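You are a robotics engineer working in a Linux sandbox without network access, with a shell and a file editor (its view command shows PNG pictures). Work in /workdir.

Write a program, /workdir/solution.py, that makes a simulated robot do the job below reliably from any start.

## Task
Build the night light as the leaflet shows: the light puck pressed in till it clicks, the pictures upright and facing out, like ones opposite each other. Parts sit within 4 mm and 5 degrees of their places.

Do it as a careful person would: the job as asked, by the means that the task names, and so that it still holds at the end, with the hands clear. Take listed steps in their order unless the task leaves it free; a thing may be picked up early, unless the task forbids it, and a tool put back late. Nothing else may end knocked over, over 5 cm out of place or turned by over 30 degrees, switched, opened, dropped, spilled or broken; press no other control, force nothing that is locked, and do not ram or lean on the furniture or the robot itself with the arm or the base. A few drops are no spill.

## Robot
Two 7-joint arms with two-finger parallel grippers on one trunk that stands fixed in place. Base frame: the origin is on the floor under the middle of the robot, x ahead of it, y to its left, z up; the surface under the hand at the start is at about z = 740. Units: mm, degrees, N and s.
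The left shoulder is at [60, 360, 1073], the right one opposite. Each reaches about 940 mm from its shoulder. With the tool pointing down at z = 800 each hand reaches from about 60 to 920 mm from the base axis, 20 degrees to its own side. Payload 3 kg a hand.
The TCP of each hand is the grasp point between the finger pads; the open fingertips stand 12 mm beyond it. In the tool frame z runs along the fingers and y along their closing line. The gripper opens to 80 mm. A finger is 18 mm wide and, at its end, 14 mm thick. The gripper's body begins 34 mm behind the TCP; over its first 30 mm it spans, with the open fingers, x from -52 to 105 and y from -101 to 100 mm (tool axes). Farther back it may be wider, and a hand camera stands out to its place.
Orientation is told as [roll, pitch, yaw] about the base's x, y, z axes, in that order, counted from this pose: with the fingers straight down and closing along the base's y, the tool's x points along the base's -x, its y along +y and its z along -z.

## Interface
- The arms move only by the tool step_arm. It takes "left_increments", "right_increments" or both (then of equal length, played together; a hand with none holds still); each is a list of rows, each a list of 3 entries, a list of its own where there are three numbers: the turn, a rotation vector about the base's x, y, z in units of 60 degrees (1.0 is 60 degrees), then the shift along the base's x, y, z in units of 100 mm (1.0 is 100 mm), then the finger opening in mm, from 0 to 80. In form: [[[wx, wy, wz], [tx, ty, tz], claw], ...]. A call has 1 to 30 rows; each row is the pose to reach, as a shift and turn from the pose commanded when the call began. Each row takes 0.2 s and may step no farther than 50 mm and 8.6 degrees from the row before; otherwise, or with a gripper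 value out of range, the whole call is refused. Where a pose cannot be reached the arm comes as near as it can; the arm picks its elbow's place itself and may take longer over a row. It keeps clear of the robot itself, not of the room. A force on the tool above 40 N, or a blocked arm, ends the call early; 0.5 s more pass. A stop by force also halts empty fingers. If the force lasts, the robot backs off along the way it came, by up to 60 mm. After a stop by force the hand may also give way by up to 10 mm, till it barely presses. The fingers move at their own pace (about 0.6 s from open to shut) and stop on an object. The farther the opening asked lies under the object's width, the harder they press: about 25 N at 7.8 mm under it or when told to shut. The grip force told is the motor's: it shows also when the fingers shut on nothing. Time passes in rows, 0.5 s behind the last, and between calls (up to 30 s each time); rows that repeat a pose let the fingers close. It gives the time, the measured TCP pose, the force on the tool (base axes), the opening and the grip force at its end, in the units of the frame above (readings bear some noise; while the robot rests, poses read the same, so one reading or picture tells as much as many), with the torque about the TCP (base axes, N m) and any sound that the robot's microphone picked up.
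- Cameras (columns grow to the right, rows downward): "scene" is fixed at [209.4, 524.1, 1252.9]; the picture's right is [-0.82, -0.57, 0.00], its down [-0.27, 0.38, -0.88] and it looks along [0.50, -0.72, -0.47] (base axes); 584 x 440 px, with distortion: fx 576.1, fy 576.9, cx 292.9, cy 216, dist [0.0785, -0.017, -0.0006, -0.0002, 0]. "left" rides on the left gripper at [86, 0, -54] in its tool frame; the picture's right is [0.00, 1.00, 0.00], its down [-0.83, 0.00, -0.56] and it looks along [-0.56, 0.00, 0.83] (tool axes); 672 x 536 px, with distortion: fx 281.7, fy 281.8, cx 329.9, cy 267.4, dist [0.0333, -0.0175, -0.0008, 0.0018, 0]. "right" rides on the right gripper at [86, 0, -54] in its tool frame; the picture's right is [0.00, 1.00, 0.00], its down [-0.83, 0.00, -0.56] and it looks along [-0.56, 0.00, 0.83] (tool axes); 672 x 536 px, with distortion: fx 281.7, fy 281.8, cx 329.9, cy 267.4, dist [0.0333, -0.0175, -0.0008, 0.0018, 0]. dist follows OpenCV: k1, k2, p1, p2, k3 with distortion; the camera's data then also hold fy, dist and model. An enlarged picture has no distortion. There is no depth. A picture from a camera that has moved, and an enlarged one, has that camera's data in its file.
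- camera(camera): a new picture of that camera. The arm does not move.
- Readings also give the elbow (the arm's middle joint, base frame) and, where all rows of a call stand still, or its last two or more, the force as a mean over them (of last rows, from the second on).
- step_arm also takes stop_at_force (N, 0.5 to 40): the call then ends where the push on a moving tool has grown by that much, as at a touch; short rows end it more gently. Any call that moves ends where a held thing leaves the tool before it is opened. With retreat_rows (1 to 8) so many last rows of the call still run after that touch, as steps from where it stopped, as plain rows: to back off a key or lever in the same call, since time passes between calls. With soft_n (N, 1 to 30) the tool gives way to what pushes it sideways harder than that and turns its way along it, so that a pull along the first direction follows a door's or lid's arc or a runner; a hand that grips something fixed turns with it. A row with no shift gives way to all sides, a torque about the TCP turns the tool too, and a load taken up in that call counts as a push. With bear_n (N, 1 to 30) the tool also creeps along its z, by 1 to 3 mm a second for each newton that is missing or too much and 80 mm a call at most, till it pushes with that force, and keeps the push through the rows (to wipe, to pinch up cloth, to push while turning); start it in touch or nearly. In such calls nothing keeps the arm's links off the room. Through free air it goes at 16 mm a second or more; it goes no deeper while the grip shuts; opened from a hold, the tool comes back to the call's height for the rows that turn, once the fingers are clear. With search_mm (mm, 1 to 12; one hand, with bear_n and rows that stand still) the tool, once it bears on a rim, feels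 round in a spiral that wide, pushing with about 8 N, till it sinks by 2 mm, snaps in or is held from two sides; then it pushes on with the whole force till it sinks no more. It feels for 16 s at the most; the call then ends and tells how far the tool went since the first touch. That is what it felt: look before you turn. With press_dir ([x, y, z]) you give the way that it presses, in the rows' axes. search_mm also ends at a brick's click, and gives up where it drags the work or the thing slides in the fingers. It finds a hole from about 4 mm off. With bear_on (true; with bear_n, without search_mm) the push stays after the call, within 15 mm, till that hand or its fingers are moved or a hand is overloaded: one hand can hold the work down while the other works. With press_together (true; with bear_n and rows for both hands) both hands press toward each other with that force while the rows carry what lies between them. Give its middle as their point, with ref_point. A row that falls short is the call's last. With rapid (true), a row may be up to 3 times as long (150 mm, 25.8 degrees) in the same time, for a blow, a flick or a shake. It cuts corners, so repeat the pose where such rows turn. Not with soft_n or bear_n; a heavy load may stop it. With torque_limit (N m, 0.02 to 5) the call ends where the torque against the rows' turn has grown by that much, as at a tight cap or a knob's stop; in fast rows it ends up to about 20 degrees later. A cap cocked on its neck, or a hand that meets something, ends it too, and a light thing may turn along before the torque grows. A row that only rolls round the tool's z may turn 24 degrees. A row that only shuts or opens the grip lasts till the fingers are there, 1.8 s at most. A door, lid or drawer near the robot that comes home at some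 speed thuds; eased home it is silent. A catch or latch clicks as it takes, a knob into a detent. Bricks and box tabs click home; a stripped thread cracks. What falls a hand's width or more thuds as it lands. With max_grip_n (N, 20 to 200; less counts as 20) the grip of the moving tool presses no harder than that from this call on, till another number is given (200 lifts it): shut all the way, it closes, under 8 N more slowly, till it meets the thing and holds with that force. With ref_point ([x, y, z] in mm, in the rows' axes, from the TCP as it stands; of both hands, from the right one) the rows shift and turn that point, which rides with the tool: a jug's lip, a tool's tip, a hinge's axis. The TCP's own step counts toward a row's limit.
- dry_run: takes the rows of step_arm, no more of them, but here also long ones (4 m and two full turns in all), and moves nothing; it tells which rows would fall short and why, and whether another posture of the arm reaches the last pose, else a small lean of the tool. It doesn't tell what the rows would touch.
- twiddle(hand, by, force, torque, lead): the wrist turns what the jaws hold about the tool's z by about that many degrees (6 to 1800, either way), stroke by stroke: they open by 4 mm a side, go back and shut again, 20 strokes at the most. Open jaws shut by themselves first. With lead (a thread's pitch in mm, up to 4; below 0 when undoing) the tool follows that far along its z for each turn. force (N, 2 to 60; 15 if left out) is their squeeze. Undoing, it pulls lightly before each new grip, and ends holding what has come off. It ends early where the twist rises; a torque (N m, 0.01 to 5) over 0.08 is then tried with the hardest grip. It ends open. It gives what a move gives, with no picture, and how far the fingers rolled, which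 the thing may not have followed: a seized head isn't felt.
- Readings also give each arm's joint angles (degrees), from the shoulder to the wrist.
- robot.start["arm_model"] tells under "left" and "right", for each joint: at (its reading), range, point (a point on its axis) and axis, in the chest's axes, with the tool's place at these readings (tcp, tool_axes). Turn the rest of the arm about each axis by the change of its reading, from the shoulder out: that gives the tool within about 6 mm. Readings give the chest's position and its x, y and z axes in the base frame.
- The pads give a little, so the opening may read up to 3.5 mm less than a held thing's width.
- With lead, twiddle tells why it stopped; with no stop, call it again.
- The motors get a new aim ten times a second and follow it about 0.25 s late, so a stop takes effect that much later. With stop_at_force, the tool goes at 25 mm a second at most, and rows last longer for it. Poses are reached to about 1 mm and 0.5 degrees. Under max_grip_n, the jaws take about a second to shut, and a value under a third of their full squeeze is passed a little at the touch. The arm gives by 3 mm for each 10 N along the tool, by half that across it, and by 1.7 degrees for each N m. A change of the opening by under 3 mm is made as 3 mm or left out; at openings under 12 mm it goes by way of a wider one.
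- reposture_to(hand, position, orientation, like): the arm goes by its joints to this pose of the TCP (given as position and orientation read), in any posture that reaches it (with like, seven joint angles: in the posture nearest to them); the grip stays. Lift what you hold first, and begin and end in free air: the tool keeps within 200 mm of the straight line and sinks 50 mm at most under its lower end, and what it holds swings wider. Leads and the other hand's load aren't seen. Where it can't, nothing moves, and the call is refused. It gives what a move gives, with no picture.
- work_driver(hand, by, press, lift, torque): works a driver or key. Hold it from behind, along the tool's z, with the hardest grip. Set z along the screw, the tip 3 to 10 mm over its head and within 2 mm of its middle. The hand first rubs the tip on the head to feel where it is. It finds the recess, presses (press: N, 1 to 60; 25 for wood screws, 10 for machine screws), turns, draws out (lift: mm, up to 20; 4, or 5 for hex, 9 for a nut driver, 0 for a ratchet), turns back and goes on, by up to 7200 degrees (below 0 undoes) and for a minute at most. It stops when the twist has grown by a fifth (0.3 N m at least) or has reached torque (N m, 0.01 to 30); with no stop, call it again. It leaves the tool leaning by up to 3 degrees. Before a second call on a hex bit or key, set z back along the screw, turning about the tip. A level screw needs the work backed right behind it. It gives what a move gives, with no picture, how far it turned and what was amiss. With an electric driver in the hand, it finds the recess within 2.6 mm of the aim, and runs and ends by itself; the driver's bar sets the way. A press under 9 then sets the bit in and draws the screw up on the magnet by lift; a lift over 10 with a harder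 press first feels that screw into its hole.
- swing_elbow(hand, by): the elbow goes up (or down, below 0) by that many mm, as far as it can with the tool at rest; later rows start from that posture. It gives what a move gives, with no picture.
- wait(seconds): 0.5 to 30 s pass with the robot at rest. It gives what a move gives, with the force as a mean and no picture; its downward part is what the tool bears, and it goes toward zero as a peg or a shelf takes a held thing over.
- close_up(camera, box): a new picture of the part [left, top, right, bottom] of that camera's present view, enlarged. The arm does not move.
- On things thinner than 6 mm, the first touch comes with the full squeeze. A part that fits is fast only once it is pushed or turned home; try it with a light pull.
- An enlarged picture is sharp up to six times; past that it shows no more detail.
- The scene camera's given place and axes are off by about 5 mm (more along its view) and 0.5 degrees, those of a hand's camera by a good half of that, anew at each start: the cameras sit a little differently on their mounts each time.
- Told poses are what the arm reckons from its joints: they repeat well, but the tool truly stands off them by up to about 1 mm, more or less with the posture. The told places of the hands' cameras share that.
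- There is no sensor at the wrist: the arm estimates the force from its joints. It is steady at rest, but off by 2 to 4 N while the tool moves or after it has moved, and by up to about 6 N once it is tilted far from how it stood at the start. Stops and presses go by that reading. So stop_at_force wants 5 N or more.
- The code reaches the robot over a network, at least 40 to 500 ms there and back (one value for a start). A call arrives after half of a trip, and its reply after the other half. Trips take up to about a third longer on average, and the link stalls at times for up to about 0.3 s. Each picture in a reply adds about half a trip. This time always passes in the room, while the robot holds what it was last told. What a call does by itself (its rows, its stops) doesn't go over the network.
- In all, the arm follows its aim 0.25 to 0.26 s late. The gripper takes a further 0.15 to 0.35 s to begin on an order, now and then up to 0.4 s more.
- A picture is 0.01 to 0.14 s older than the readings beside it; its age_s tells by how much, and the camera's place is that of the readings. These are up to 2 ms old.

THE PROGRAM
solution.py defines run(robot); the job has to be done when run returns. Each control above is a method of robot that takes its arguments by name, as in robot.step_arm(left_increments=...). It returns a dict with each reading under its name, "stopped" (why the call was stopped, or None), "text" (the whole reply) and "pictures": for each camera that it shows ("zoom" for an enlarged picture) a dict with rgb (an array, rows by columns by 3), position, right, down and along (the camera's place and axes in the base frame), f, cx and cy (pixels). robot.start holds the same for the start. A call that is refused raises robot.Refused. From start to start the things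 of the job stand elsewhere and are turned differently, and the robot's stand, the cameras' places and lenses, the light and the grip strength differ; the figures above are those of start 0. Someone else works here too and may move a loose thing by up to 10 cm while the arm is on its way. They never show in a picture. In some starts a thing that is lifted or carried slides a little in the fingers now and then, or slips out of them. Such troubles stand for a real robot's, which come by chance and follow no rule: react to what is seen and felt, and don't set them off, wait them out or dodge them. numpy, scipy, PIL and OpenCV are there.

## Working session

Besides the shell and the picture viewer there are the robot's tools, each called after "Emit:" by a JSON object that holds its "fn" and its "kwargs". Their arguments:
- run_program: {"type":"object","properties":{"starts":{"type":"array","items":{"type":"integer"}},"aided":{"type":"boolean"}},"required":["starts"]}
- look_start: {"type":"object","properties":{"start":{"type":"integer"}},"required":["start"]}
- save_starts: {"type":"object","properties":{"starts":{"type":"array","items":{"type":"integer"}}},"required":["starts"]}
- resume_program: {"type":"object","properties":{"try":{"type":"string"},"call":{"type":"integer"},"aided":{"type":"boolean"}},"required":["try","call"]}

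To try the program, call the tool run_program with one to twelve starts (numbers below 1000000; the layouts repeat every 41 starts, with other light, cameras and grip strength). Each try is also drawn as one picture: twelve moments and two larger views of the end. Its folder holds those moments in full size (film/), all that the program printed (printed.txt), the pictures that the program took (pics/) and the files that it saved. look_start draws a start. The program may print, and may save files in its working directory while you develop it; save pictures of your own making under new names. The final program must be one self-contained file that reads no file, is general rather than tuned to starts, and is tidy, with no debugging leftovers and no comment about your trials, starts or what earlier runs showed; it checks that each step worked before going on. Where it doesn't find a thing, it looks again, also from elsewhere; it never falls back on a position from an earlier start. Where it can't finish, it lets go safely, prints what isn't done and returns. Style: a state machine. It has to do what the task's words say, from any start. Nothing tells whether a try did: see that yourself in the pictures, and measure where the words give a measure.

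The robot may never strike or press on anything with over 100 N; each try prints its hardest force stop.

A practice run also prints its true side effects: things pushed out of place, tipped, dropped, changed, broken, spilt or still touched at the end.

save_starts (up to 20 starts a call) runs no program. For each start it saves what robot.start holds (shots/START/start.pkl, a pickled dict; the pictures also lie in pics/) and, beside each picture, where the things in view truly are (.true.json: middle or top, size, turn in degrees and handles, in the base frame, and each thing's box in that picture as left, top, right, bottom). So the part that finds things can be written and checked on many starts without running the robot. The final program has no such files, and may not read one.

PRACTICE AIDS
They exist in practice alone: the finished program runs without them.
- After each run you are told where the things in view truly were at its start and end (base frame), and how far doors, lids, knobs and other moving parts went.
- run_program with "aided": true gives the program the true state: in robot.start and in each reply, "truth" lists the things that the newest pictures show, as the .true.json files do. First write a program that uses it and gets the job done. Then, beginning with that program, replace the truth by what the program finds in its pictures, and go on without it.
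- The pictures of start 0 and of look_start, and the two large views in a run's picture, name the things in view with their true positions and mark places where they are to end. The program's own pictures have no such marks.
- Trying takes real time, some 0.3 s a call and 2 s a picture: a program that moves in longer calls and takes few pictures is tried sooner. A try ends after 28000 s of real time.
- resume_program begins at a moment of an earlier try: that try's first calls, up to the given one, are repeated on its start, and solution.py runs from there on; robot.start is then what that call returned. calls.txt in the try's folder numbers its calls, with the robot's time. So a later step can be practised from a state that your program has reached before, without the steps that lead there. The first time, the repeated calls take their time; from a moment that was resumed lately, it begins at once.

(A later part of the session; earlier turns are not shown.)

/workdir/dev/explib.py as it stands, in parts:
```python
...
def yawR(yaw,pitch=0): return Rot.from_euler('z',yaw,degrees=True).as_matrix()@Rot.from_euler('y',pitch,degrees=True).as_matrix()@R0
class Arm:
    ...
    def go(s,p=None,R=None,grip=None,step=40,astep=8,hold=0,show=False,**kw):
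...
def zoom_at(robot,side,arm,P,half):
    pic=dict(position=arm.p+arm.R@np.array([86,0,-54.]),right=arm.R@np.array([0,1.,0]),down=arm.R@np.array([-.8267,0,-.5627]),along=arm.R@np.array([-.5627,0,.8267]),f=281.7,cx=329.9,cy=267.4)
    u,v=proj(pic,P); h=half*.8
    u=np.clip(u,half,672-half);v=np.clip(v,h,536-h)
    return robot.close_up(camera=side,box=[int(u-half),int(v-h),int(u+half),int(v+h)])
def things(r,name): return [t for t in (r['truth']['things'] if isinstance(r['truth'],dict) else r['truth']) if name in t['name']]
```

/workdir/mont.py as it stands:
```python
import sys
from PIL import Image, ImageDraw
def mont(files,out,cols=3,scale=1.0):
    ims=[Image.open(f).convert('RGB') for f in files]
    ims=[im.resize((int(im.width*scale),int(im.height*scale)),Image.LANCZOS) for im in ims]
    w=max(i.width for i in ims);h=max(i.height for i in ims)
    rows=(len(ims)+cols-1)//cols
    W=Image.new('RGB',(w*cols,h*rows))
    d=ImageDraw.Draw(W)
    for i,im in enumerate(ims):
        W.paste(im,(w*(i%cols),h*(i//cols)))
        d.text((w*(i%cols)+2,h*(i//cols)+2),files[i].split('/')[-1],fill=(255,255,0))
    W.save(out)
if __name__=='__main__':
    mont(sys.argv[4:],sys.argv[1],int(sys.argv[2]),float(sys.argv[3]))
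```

```bash
cd /workdir; cut -c1-200 runs/006_start1/printed.txt | head -72; python3 mont.py pics/m.png 4 .7 $(ls runs/006_start1/pics/*.png | sed -n 4,30p)
```

```text
left go [ 560.  300. 1000.] -> [559.2 299.8 999.6] [-0.1, -0.1, 0.0] F [ 1.3 -1.8  0.3] open 80.1 0.1 q [6.0, -2.6, 0.8, 133.0, 0.2, 49.4, 6.7] None None 
right go [741. -25. 900.] -> [741.4 -25.8 900.3] [0.0, -0.1, 40.2] F [ 0. -1.  0.] open 0.0 32.3 q [18.6, 50.0, 11.3, 68.7, -9.8, 62.1, -9.6] None None 
right go [741. -25. 785.] -> [741.3 -24.9 785.8] [0.0, -0.1, 40.1] F [-0.1 -0.5  1. ] open 0.0 32.0 q [19.6, 60.7, 10.0, 66.8, -10.9, 53.3, -9.1] None None 
right go [741. -25. 755.] -> [740.9 -25.1 766.1] [0.0, 0.0, 40.1] F [-0.6  0.6  2. ] open 0.0 32.3 q [19.8, 63.0, 9.7, 65.7, -11.0, 52.2, -9.1] stopped in row 12 (right hand): the force on the tool ch
right go [741. -25. 800.] -> [741.2 -25.  800.2] [0.0, -0.1, 40.1] F [-0.3 -0.2  1.9] open 0.0 31.8 q [19.5, 59.1, 10.1, 67.6, -10.7, 54.2, -9.1] None None 
right go [764.8 -53.3 800. ] -> [764.8 -53.9 799.8] [-0.1, 0.0, 40.1] F [-0.3  0.1  0.7] open 50.1 0.1 q [17.4, 61.5, 9.7, 63.0, -10.5, 56.2, -12.2] None None 
right go [764.8 -53.3 767. ] -> [764.9 -53.2 766.7] [-0.2, 0.0, 40.2] F [ 0.2 -0.7  1.2] open 50.1 0.0 q [17.8, 65.4, 9.4, 60.9, -10.6, 54.4, -12.2] None None 
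right go [764.8 -53.3 767. ] -> [765.  -52.8 766.8] [-0.2, 0.0, 40.1] F [-1.3 -0.3  1.4] open 35.1 25.1 q [17.8, 65.4, 9.3, 60.8, -10.7, 54.4, -12.2] None None 
clock: 16.2
left_position: [559.9, 299.4, 999.7]
left_orientation: [0.0, 0.0, 0.1]
left_force: [2.4, -1.0, -0.7]
left_mean force: [2.37, -1.03, -0.66]
left_torque: [0.11, 0.17, -0.18]
left_opening: 80.1
left_grasp_force: 0.1
left_joint angles: [6.1, -2.4, 0.8, 132.7, 0.1, 49.7, 6.9]
left_elbow: [128.9, 351.0, 1392.2]
right_position: [765.0, -52.8, 766.8]
right_orientation: [-0.2, 0.0, 40.1]
right_force: [-1.3, -0.3, 1.4]
right_mean force: [-0.14, -0.63, 1.22]
right_torque: [0.27, -0.18, 0.01]
right_opening: 35.1
right_grasp_force: 25.1
right_joint angles: [17.8, 65.4, 9.3, 60.8, -10.7, 54.4, -12.2]
right_elbow: [362.0, -249.0, 1131.2]
right joints allow a turn about the tool's z of: [140.0, -210.0]
chest position: [0.1, 0.1, 1072.9]
chest axes: [[1.0, 0.0, 0.0], [0.0, 1.0, 0.0], [0.0, 0.0, 1.0]]
['stopped', 'text', 'clock', 'left_position', 'left_orientation', 'left_force', 'left_mean force', 'left_torque', 'left_opening', 'left_grasp_force', 'left_joint angles', 'left_elbow', 'right_position
right go [540. -77. 767.] -> [540.1 -76.9 766.8] [-0.3, -0.2, 0.1] F [ 1.9  0.8 -0.1] open 35.1 24.6 q [28.2, 32.9, 2.0, 123.7, -3.6, 23.4, 33.2] None None 
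right go [540. -77. 767.] -> [540.3 -77.4 766.8] [0.2, -0.1, 0.1] F [ 1.7  0.3 -0.6] open 50.1 0.1 q [27.6, 32.9, 2.6, 123.8, -3.2, 23.1, 32.6] None None 
right go [540. -77. 897.] -> [540.4 -77.9 897.1] [0.2, -0.2, 0.0] F [ 0.2 -0.4 -0.6] open 50.1 0.1 q [26.5, 15.9, 3.9, 125.9, -1.5, 38.0, 31.5] None None 
[{'name': 'lamp base', 'centre': [540.0, -39.0, 750.0], 'size': [112.0, 112.0, 20.0], 'yaw': -180.0, 'tilt': 0, 'foot_top_z': [740.0, 760.0]}]
right go [ 520. -200. 1000.] -> [ 520.  -200.3  999.6] [0.0, 0.0, 0.1] F [-0.4 -0.7  0.2] open 50.1 0.0 q [19.5, -5.1, -0.3, 135.9, -0.1, 49.2, 19.1] None None 
right go [ 520.  -80. 1000.] -> [ 519.9  -80.  1000.6] [0.0, -59.8, 90.1] F [ 1.6 -0.4 -3.4] open 50.1 0.1 q [33.7, 2.7, -15.6, 135.5, 81.1, 57.0, -130.5] None None 
left go [776. 206. 900.] -> [775.6 205.6 900.6] [0.1, 0.4, -2.9] F [ 0.8 -0.8  0.5] open 30.0 0.0 q [10.2, 43.6, 2.6, 78.9, -2.1, 57.9, 10.4] None None 
left go [776. 206. 835.] -> [775.9 205.9 835.1] [0.1, 0.3, -2.9] F [ 1.   0.8 -0.3] open 30.0 0.0 q [10.4, 49.3, 2.4, 79.2, -2.3, 51.8, 10.5] None None 
left go [776. 206. 835.] -> [775.8 205.9 834.6] [0.1, 0.3, -2.9] F [0.9 0.1 0. ] open 15.9 40.7 q [10.4, 49.4, 2.4, 79.2, -2.3, 51.8, 10.5] None None 
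left go [776. 206. 875.] -> [775.7 206.1 874.5] [0.1, 0.3, -2.9] F [ 0.1 -1.1 -2.7] open 15.9 41.2 q [10.3, 45.6, 2.5, 79.5, -2.2, 55.2, 10.4] None None 
left go [776. 206. 975.] -> [775.6 205.3 974.8] [0.0, 0.0, -2.9] F [ 1.1 -1.3 -1.2] open 15.9 41.1 q [10.2, 38.5, 2.7, 76.4, -1.9, 65.1, 10.3] None None 
left go [ 520.   90. 1080.] -> [ 521.    89.2 1080. ] [0.2, 0.0, -0.1] F [ 0.7 -0.9 -0.9] open 15.9 40.9 q [20.5, -2.5, 9.9, 120.2, 0.4, 62.5, 30.1] None None 
left go [776. 206. 980.] -> [775.8 205.3 980.2] [0.0, 0.1, -3.0] F [ 2.6 -0.7  0.5] open 15.9 40.5 q [10.1, 38.3, 2.9, 76.0, -1.9, 65.9, 10.2] None None 
left go [776. 206. 855.] -> [775.8 204.8 855. ] [0.0, 0.1, -3.0] F [ 2.1 -1.6  0.5] open 15.9 40.7 q [10.3, 47.3, 2.6, 79.7, -2.3, 53.2, 10.5] None None 
left go [776. 206. 833.] -> [775.8 204.9 834.5] [0.0, 0.1, -3.0] F [-0.9 -1.5  3.8] open 15.9 40.9 q [10.3, 49.3, 2.5, 79.3, -2.4, 51.6, 10.4] None None 
left go [776. 206. 833.] -> [775.9 205.9 832.4] [0.0, 0.1, -3.0] F [ 0.3 -2.2  1.6] open 30.0 0.1 q [10.2, 49.4, 2.5, 79.4, -2.4, 51.3, 10.4] None None 
left go [776. 206. 933.] -> [775.5 205.3 932.4] [0.0, 0.1, -3.0] F [ 1.6 -1.2 -1.7] open 30.0 0.1 q [10.1, 41.0, 2.8, 78.5, -2.0, 60.6, 10.3] None None 
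left go [678. 180. 900.] -> [677.9 179.4 899.9] [0.0, -0.1, -2.9] F [1.5 0.1 0.2] open 50.1 0.1 q [13.0, 28.0, 3.6, 105.9, -2.4, 46.1, 14.9] None None 
left go [678. 180. 775.] -> [678.  179.1 774.8] [0.0, 0.1, -3.0] F [ 1.6 -1.1 -0.1] open 50.1 0.0 q [13.5, 41.9, 2.8, 104.0, -3.3, 34.3, 15.4] None None 
left go [678. 180. 775.] -> [677.9 179.1 774.8] [0.0, 0.1, -3.0] F [ 1.6 -0.9 -0.3] open 27.9 22.8 q [13.5, 41.9, 2.8, 104.0, -3.3, 34.3, 15.4] None None 
left go [678. 180. 975.] -> [677.4 179.5 974.8] [0.0, 0.2, -3.0] F [ 2.  -1.  -0.5] open 27.9 23.0 q [12.7, 21.9, 4.0, 103.2, -1.7, 55.1, 14.4] None None 
left go [ 520.   90. 1080.] -> [ 519.6   89.  1079.8] [0.1, 0.1, -0.3] F [ 1.2 -1.4  0.1] open 27.9 23.1 q [20.3, -2.8, 10.1, 120.5, 0.5, 62.4, 29.9] None None 
left go [ 520.   90. 1080.] -> [ 519.9   89.2 1080.2] [0.2, -49.9, -89.8] F [ 0.4 -5.4  1.7] open 27.9 22.7 q [32.7, -7.8, -12.8, 134.0, 61.6, 52.5, -109.4] None None 
left go [678. 180. 980.] -> [677.7 179.6 979.9] [0.0, -0.3, -3.0] F [-0.1 -1.4 -0.2] open 27.9 23.1 q [32.7, 22.4, -18.2, 103.2, 8.3, 55.5, 8.0] None None 
left go [678. 180. 790.] -> [677.9 179.9 789.5] [-0.1, -0.1, -3.2] F [ 1.2 -1.5  1.8] open 27.9 22.9 q [30.0, 41.2, -14.4, 104.3, 16.2, 36.4, 2.9] None None 
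left go [678. 180. 772.] -> [678.5 179.4 774.9] [-0.1, 0.0, -3.2] F [ 1.7 -1.8  6.9] open 27.9 22.6 q [29.6, 43.1, -13.8, 103.5, 16.5, 35.4, 2.7] None None 
left go [678. 180. 772.] -> [678.5 179.4 774.9] [-0.1, 0.0, -3.2] F [ 2.3 -2.7  0.9] open 49.8 0.0 q [29.6, 43.0, -13.8, 103.5, 16.5, 35.3, 2.7] None None 
left go [678. 180. 972.] -> [677.3 178.8 972.1] [-0.1, 0.0, -3.2] F [ 1.6 -1.4 -0.6] open 49.8 0.1 q [32.6, 23.0, -18.0, 103.5, 8.6, 54.8, 7.7] None None 
right go [ 743. -316.  950.] -> [ 743.4 -316.2  949.8] [0.2, 0.2, 82.9] F [-1.  -1.2  0. ] open 40.2 0.0 q [29.7, 35.0, -31.6, 92.4, 20.4, 58.7, -91.0] None None 
right go [ 743. -316.  787.] -> [ 742.8 -316.   787.3] [0.1, 0.1, 83.0] F [-0.7 -0.4  0.5] open 40.2 0.0 q [25.9, 50.0, -25.7, 92.4, 28.3, 44.3, -95.4] None None 
right go [ 743. -316.  787.] -> [ 742.8 -315.9  786.4] [0.1, 0.1, 82.9] F [-0.7 -0.9  0.4] open 0.0 30.8 q [25.8, 50.1, -25.6, 92.3, 28.3, 44.3, -95.3] None None 
right go [ 743. -316.  987.] -> [ 743.3 -315.3  986.8] [0.1, 0.1, 83.0] F [-0.8 -0.6 -0.4] open 0.0 30.9 q [30.7, 32.6, -33.2, 90.7, 19.3, 62.6, -90.3] None None 
left go [ 520.  200. 1000.] -> [ 519.9  199.5 1000.4] [0.8, -60.1, -90.5] F [ 1.8 -4.7  0.2] open 79.8 0.2 q [12.6, -0.6, -10.8, 139.1, 70.5, 66.6, -134.4] None None 
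right go [ 520.  -60. 1080.] -> [ 520.3  -60.  1079.9] [-0.2, 0.0, 89.9] F [-0.5 -1.2  0.1] open 0.0 31.2 q [56.3, -0.2, -23.1, 117.5, -0.3, 62.5, -56.7] None None 
right go [ 520.  -60. 1080.] -> [ 519.4  -60.  1080.1] [-0.5, -60.0, 90.4] F [ 2.3 -0.8 -3.1] open 0.0 30.4 q [61.5, -6.4, -39.8, 133.6, 73.2, 53.0, -118.1] None None 
right go [ 743. -316.  980.] -> [ 743.1 -316.4  980.7] [0.0, -0.1, 83.2] F [-0.6 -0.3 -0.1] open 0.0 30.9 q [43.2, 40.1, -50.9, 90.2, 33.3, 65.9, -98.2] None None 
right go [ 743. -316.  800.] -> [ 743.  -316.8  800.4] [-0.2, -0.2, 83.1] F [0.1 0.1 0.5] open 0.0 30.8 q [37.4, 54.7, -40.8, 91.7, 43.9, 50.5, -103.5] None None 
right go [ 743. -316.  784.] -> [ 742.7 -316.   784. ] [-0.1, -0.1, 83.2] F [0.8 0.2 1.6] open 0.0 31.3 q [36.6, 56.2, -39.5, 91.1, 44.4, 49.3, -103.7] None None 
right go [ 743. -316.  784.] -> [ 742.7 -316.   784. ] [-0.1, -0.1, 83.2] F [0.8 0.2 1.6] open 39.9 0.1 q [36.6, 56.2, -39.5, 91.1, 44.4, 49.3, -103.7] None None 
right go [ 743. -316.  984.] -> [ 743.  -315.3  983.6] [-0.1, -0.1, 83.2] F [0.5 0.3 0. ] open 39.9 0.1 q [43.7, 39.7, -51.2, 90.3, 33.2, 66.0, -98.1] None None 
```

View /workdir/runs/006_start1/film.png

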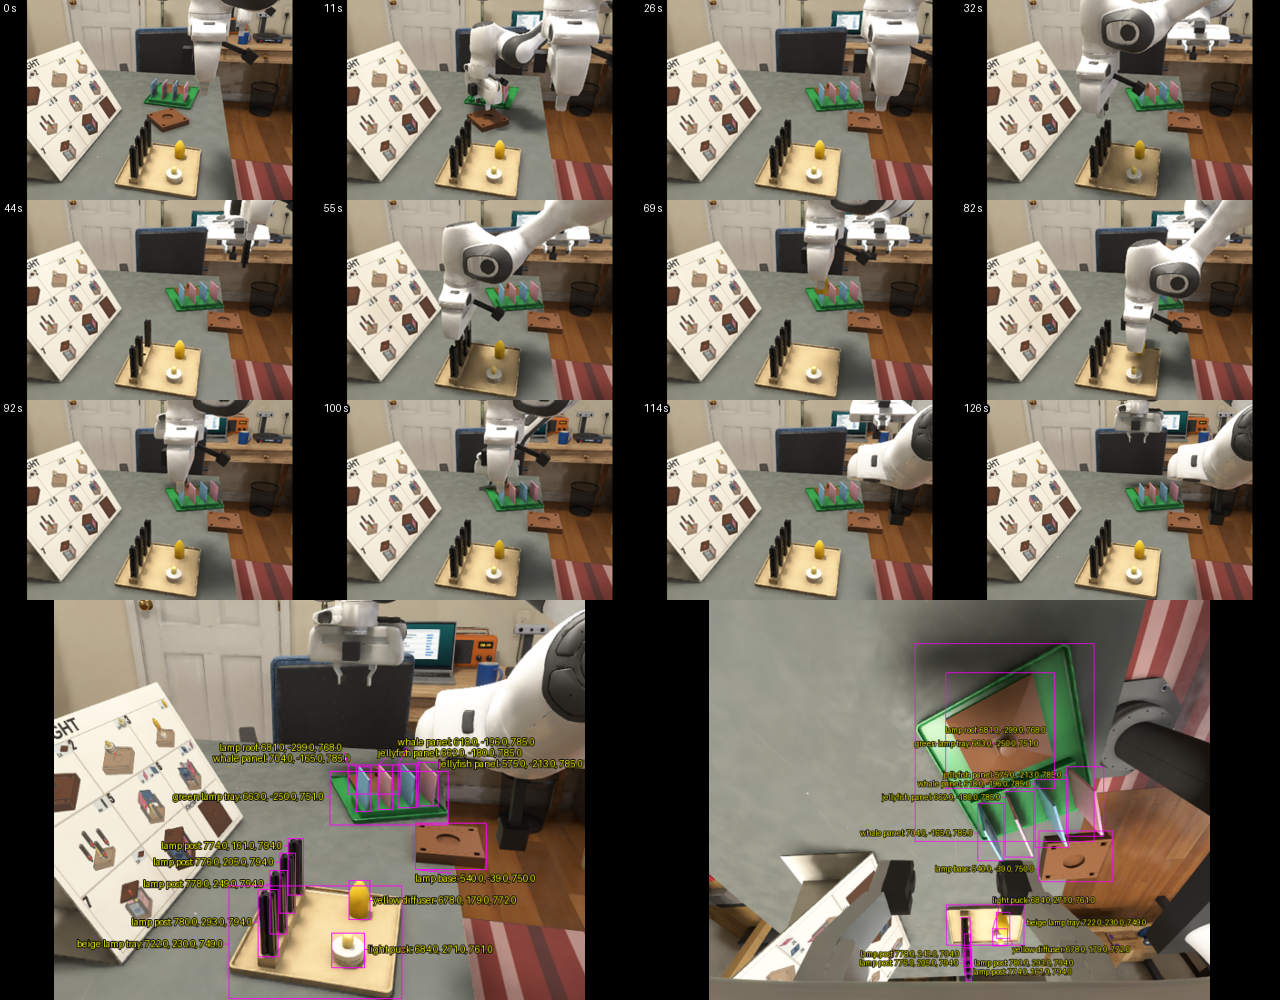

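View /workdir/pics/m.png

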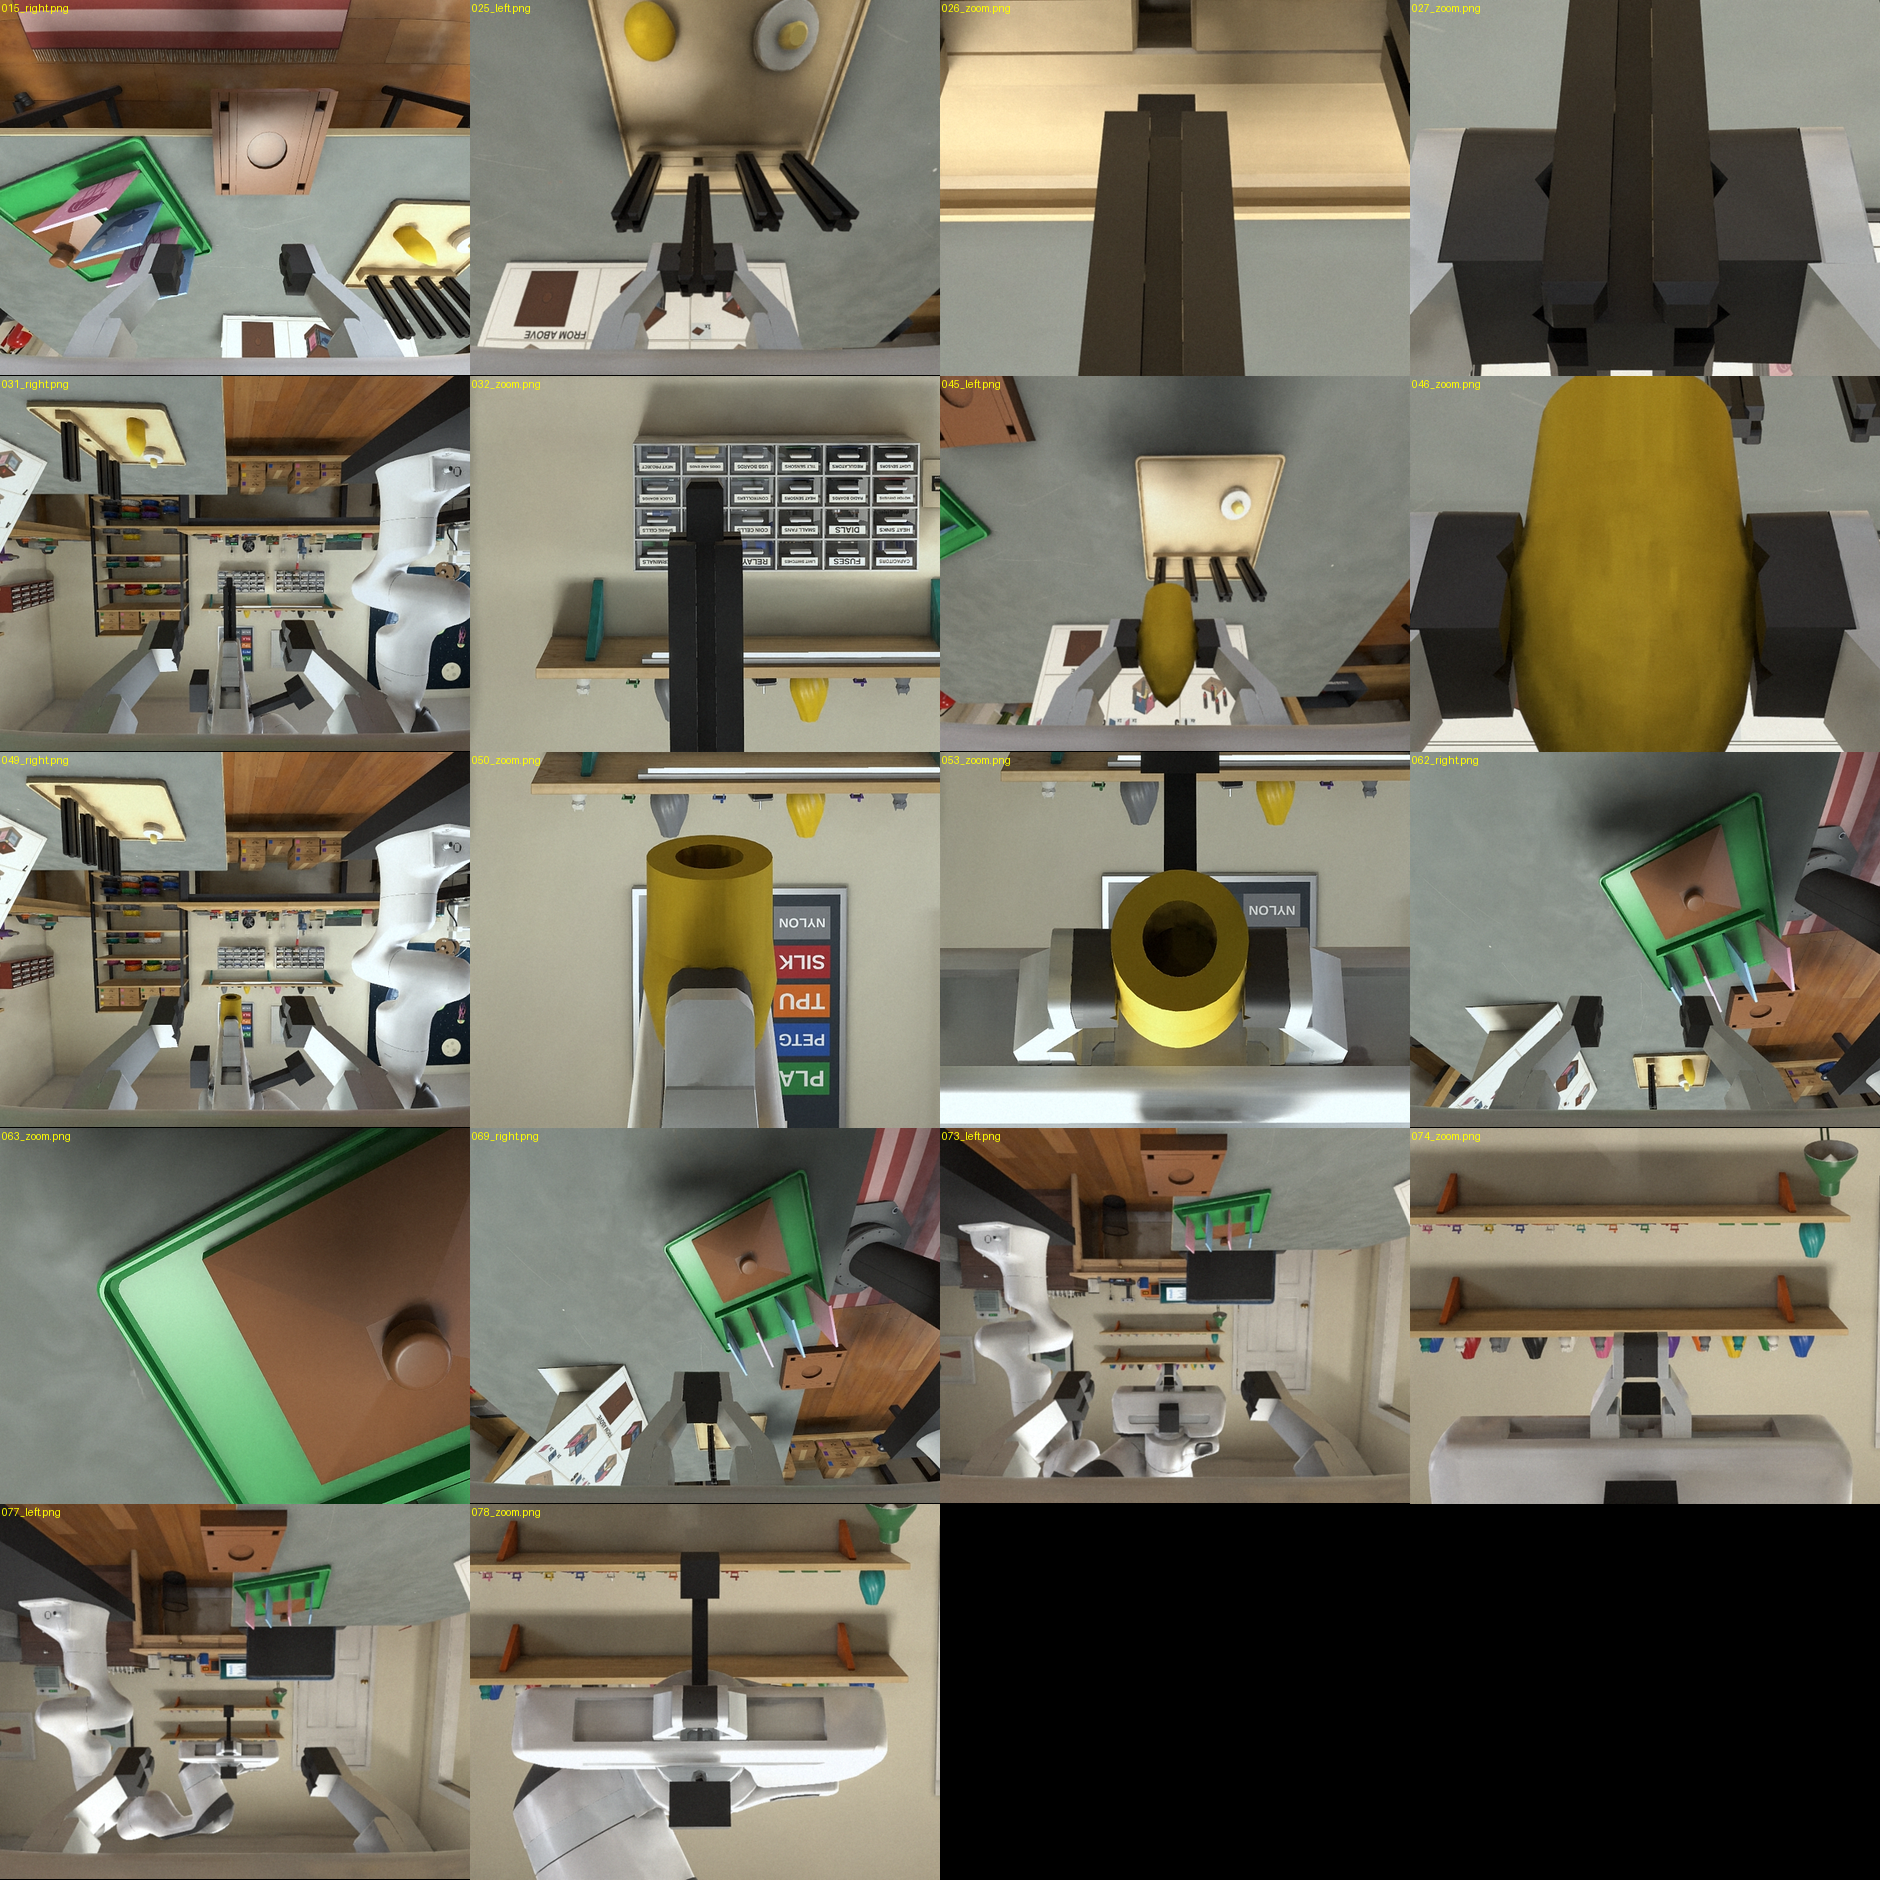

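```bash
cd /workdir; cat > dev/e4.py <<'EOF'
def run(robot):
    L=Arm(robot,'left');R=Arm(robot,'right')
    log=[]
    def keep(tag,A,r):
        for k,p in r['pictures'].items(): log.append(dict(tag=tag,side=A.side,kind=k,pic=p,p=A.p.copy(),R=A.R.copy(),opening=A.opening,truth=r.get('truth')))
        return r
    L.go([660,130,1070],yawR(0,15)); R.go([660,-230,1070],yawR(0,15))
    T={}
    for A in (L,R):
        r=keep('survey',A,robot.camera(camera=A.side))
        for t in r['truth']: T[(t['name'],tuple(t['centre']))]=t
    T={'truth':list(T.values())}
    base=np.array(things(T,'base')[0]['centre'])
    posts=sorted([t['centre'] for t in things(T,'post')],key=lambda c:c[1])
    puck=np.array(things(T,'puck')[0]['centre'])
    dif=np.array(things(T,'diffuser')[0]['centre'])
    roof=np.array(things(T,'roof')[0]['centre'])
    pan=sorted([t['centre'] for t in things(T,'panel')],key=lambda c:c[0])
    yr=things(T,'panel')[0]['yaw']+90
    yp=things(T,'post')[0]['yaw']+90
    def look(tag,A,P,half):
        keep(tag,A,robot.camera(camera=A.side))
        if half: keep(tag,A,zoom_at(robot,A.side,A,P,half))
    L.go([560,330,1050],yawR(0))
    c=np.array([min(base[0],720),base[1],900])
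    for yaw,dz in ((0,0),(90,0),(175,0),(90,90),(0,90)):
        R.go(c+[0,0,dz],yawR(yaw)); keep('cal',R,zoom_at(robot,'right',R,base+[0,0,10],150))
    R.go([pan[1][0],pan[1][1],900],yawR(yr+90)); look('panel',R,pan[1],110)
    R.go([roof[0],roof[1],900],yawR(yr+90)); look('roof',R,roof,120)
    R.go([560,-400,1050],yawR(0))
    c=np.array([min(base[0],660),max(base[1],-100),900])
    for yaw,dz in ((0,90),(0,0),(-90,0),(-175,0),(-90,90)):
        L.go(c+[0,0,dz],yawR(yaw)); keep('cal',L,zoom_at(robot,'left',L,base+[0,0,10],150))
    L.go([puck[0],puck[1],880],yawR(yp)); look('puck',L,puck,56)
    L.go([dif[0],dif[1],880],yawR(yp)); look('dif',L,dif,70)
    L.go([posts[1][0],posts[1][1],890],yawR(yp)); look('post',L,posts[1],90)
    pickle.dump((log,T['truth']),open('log.pkl','wb'))
EOF
cat dev/explib.py dev/e4.py | sed 's/^        print(s.side.*/        if r["stopped"]: print(r["stopped"])/' > solution.py
```

```text
(no output)
```

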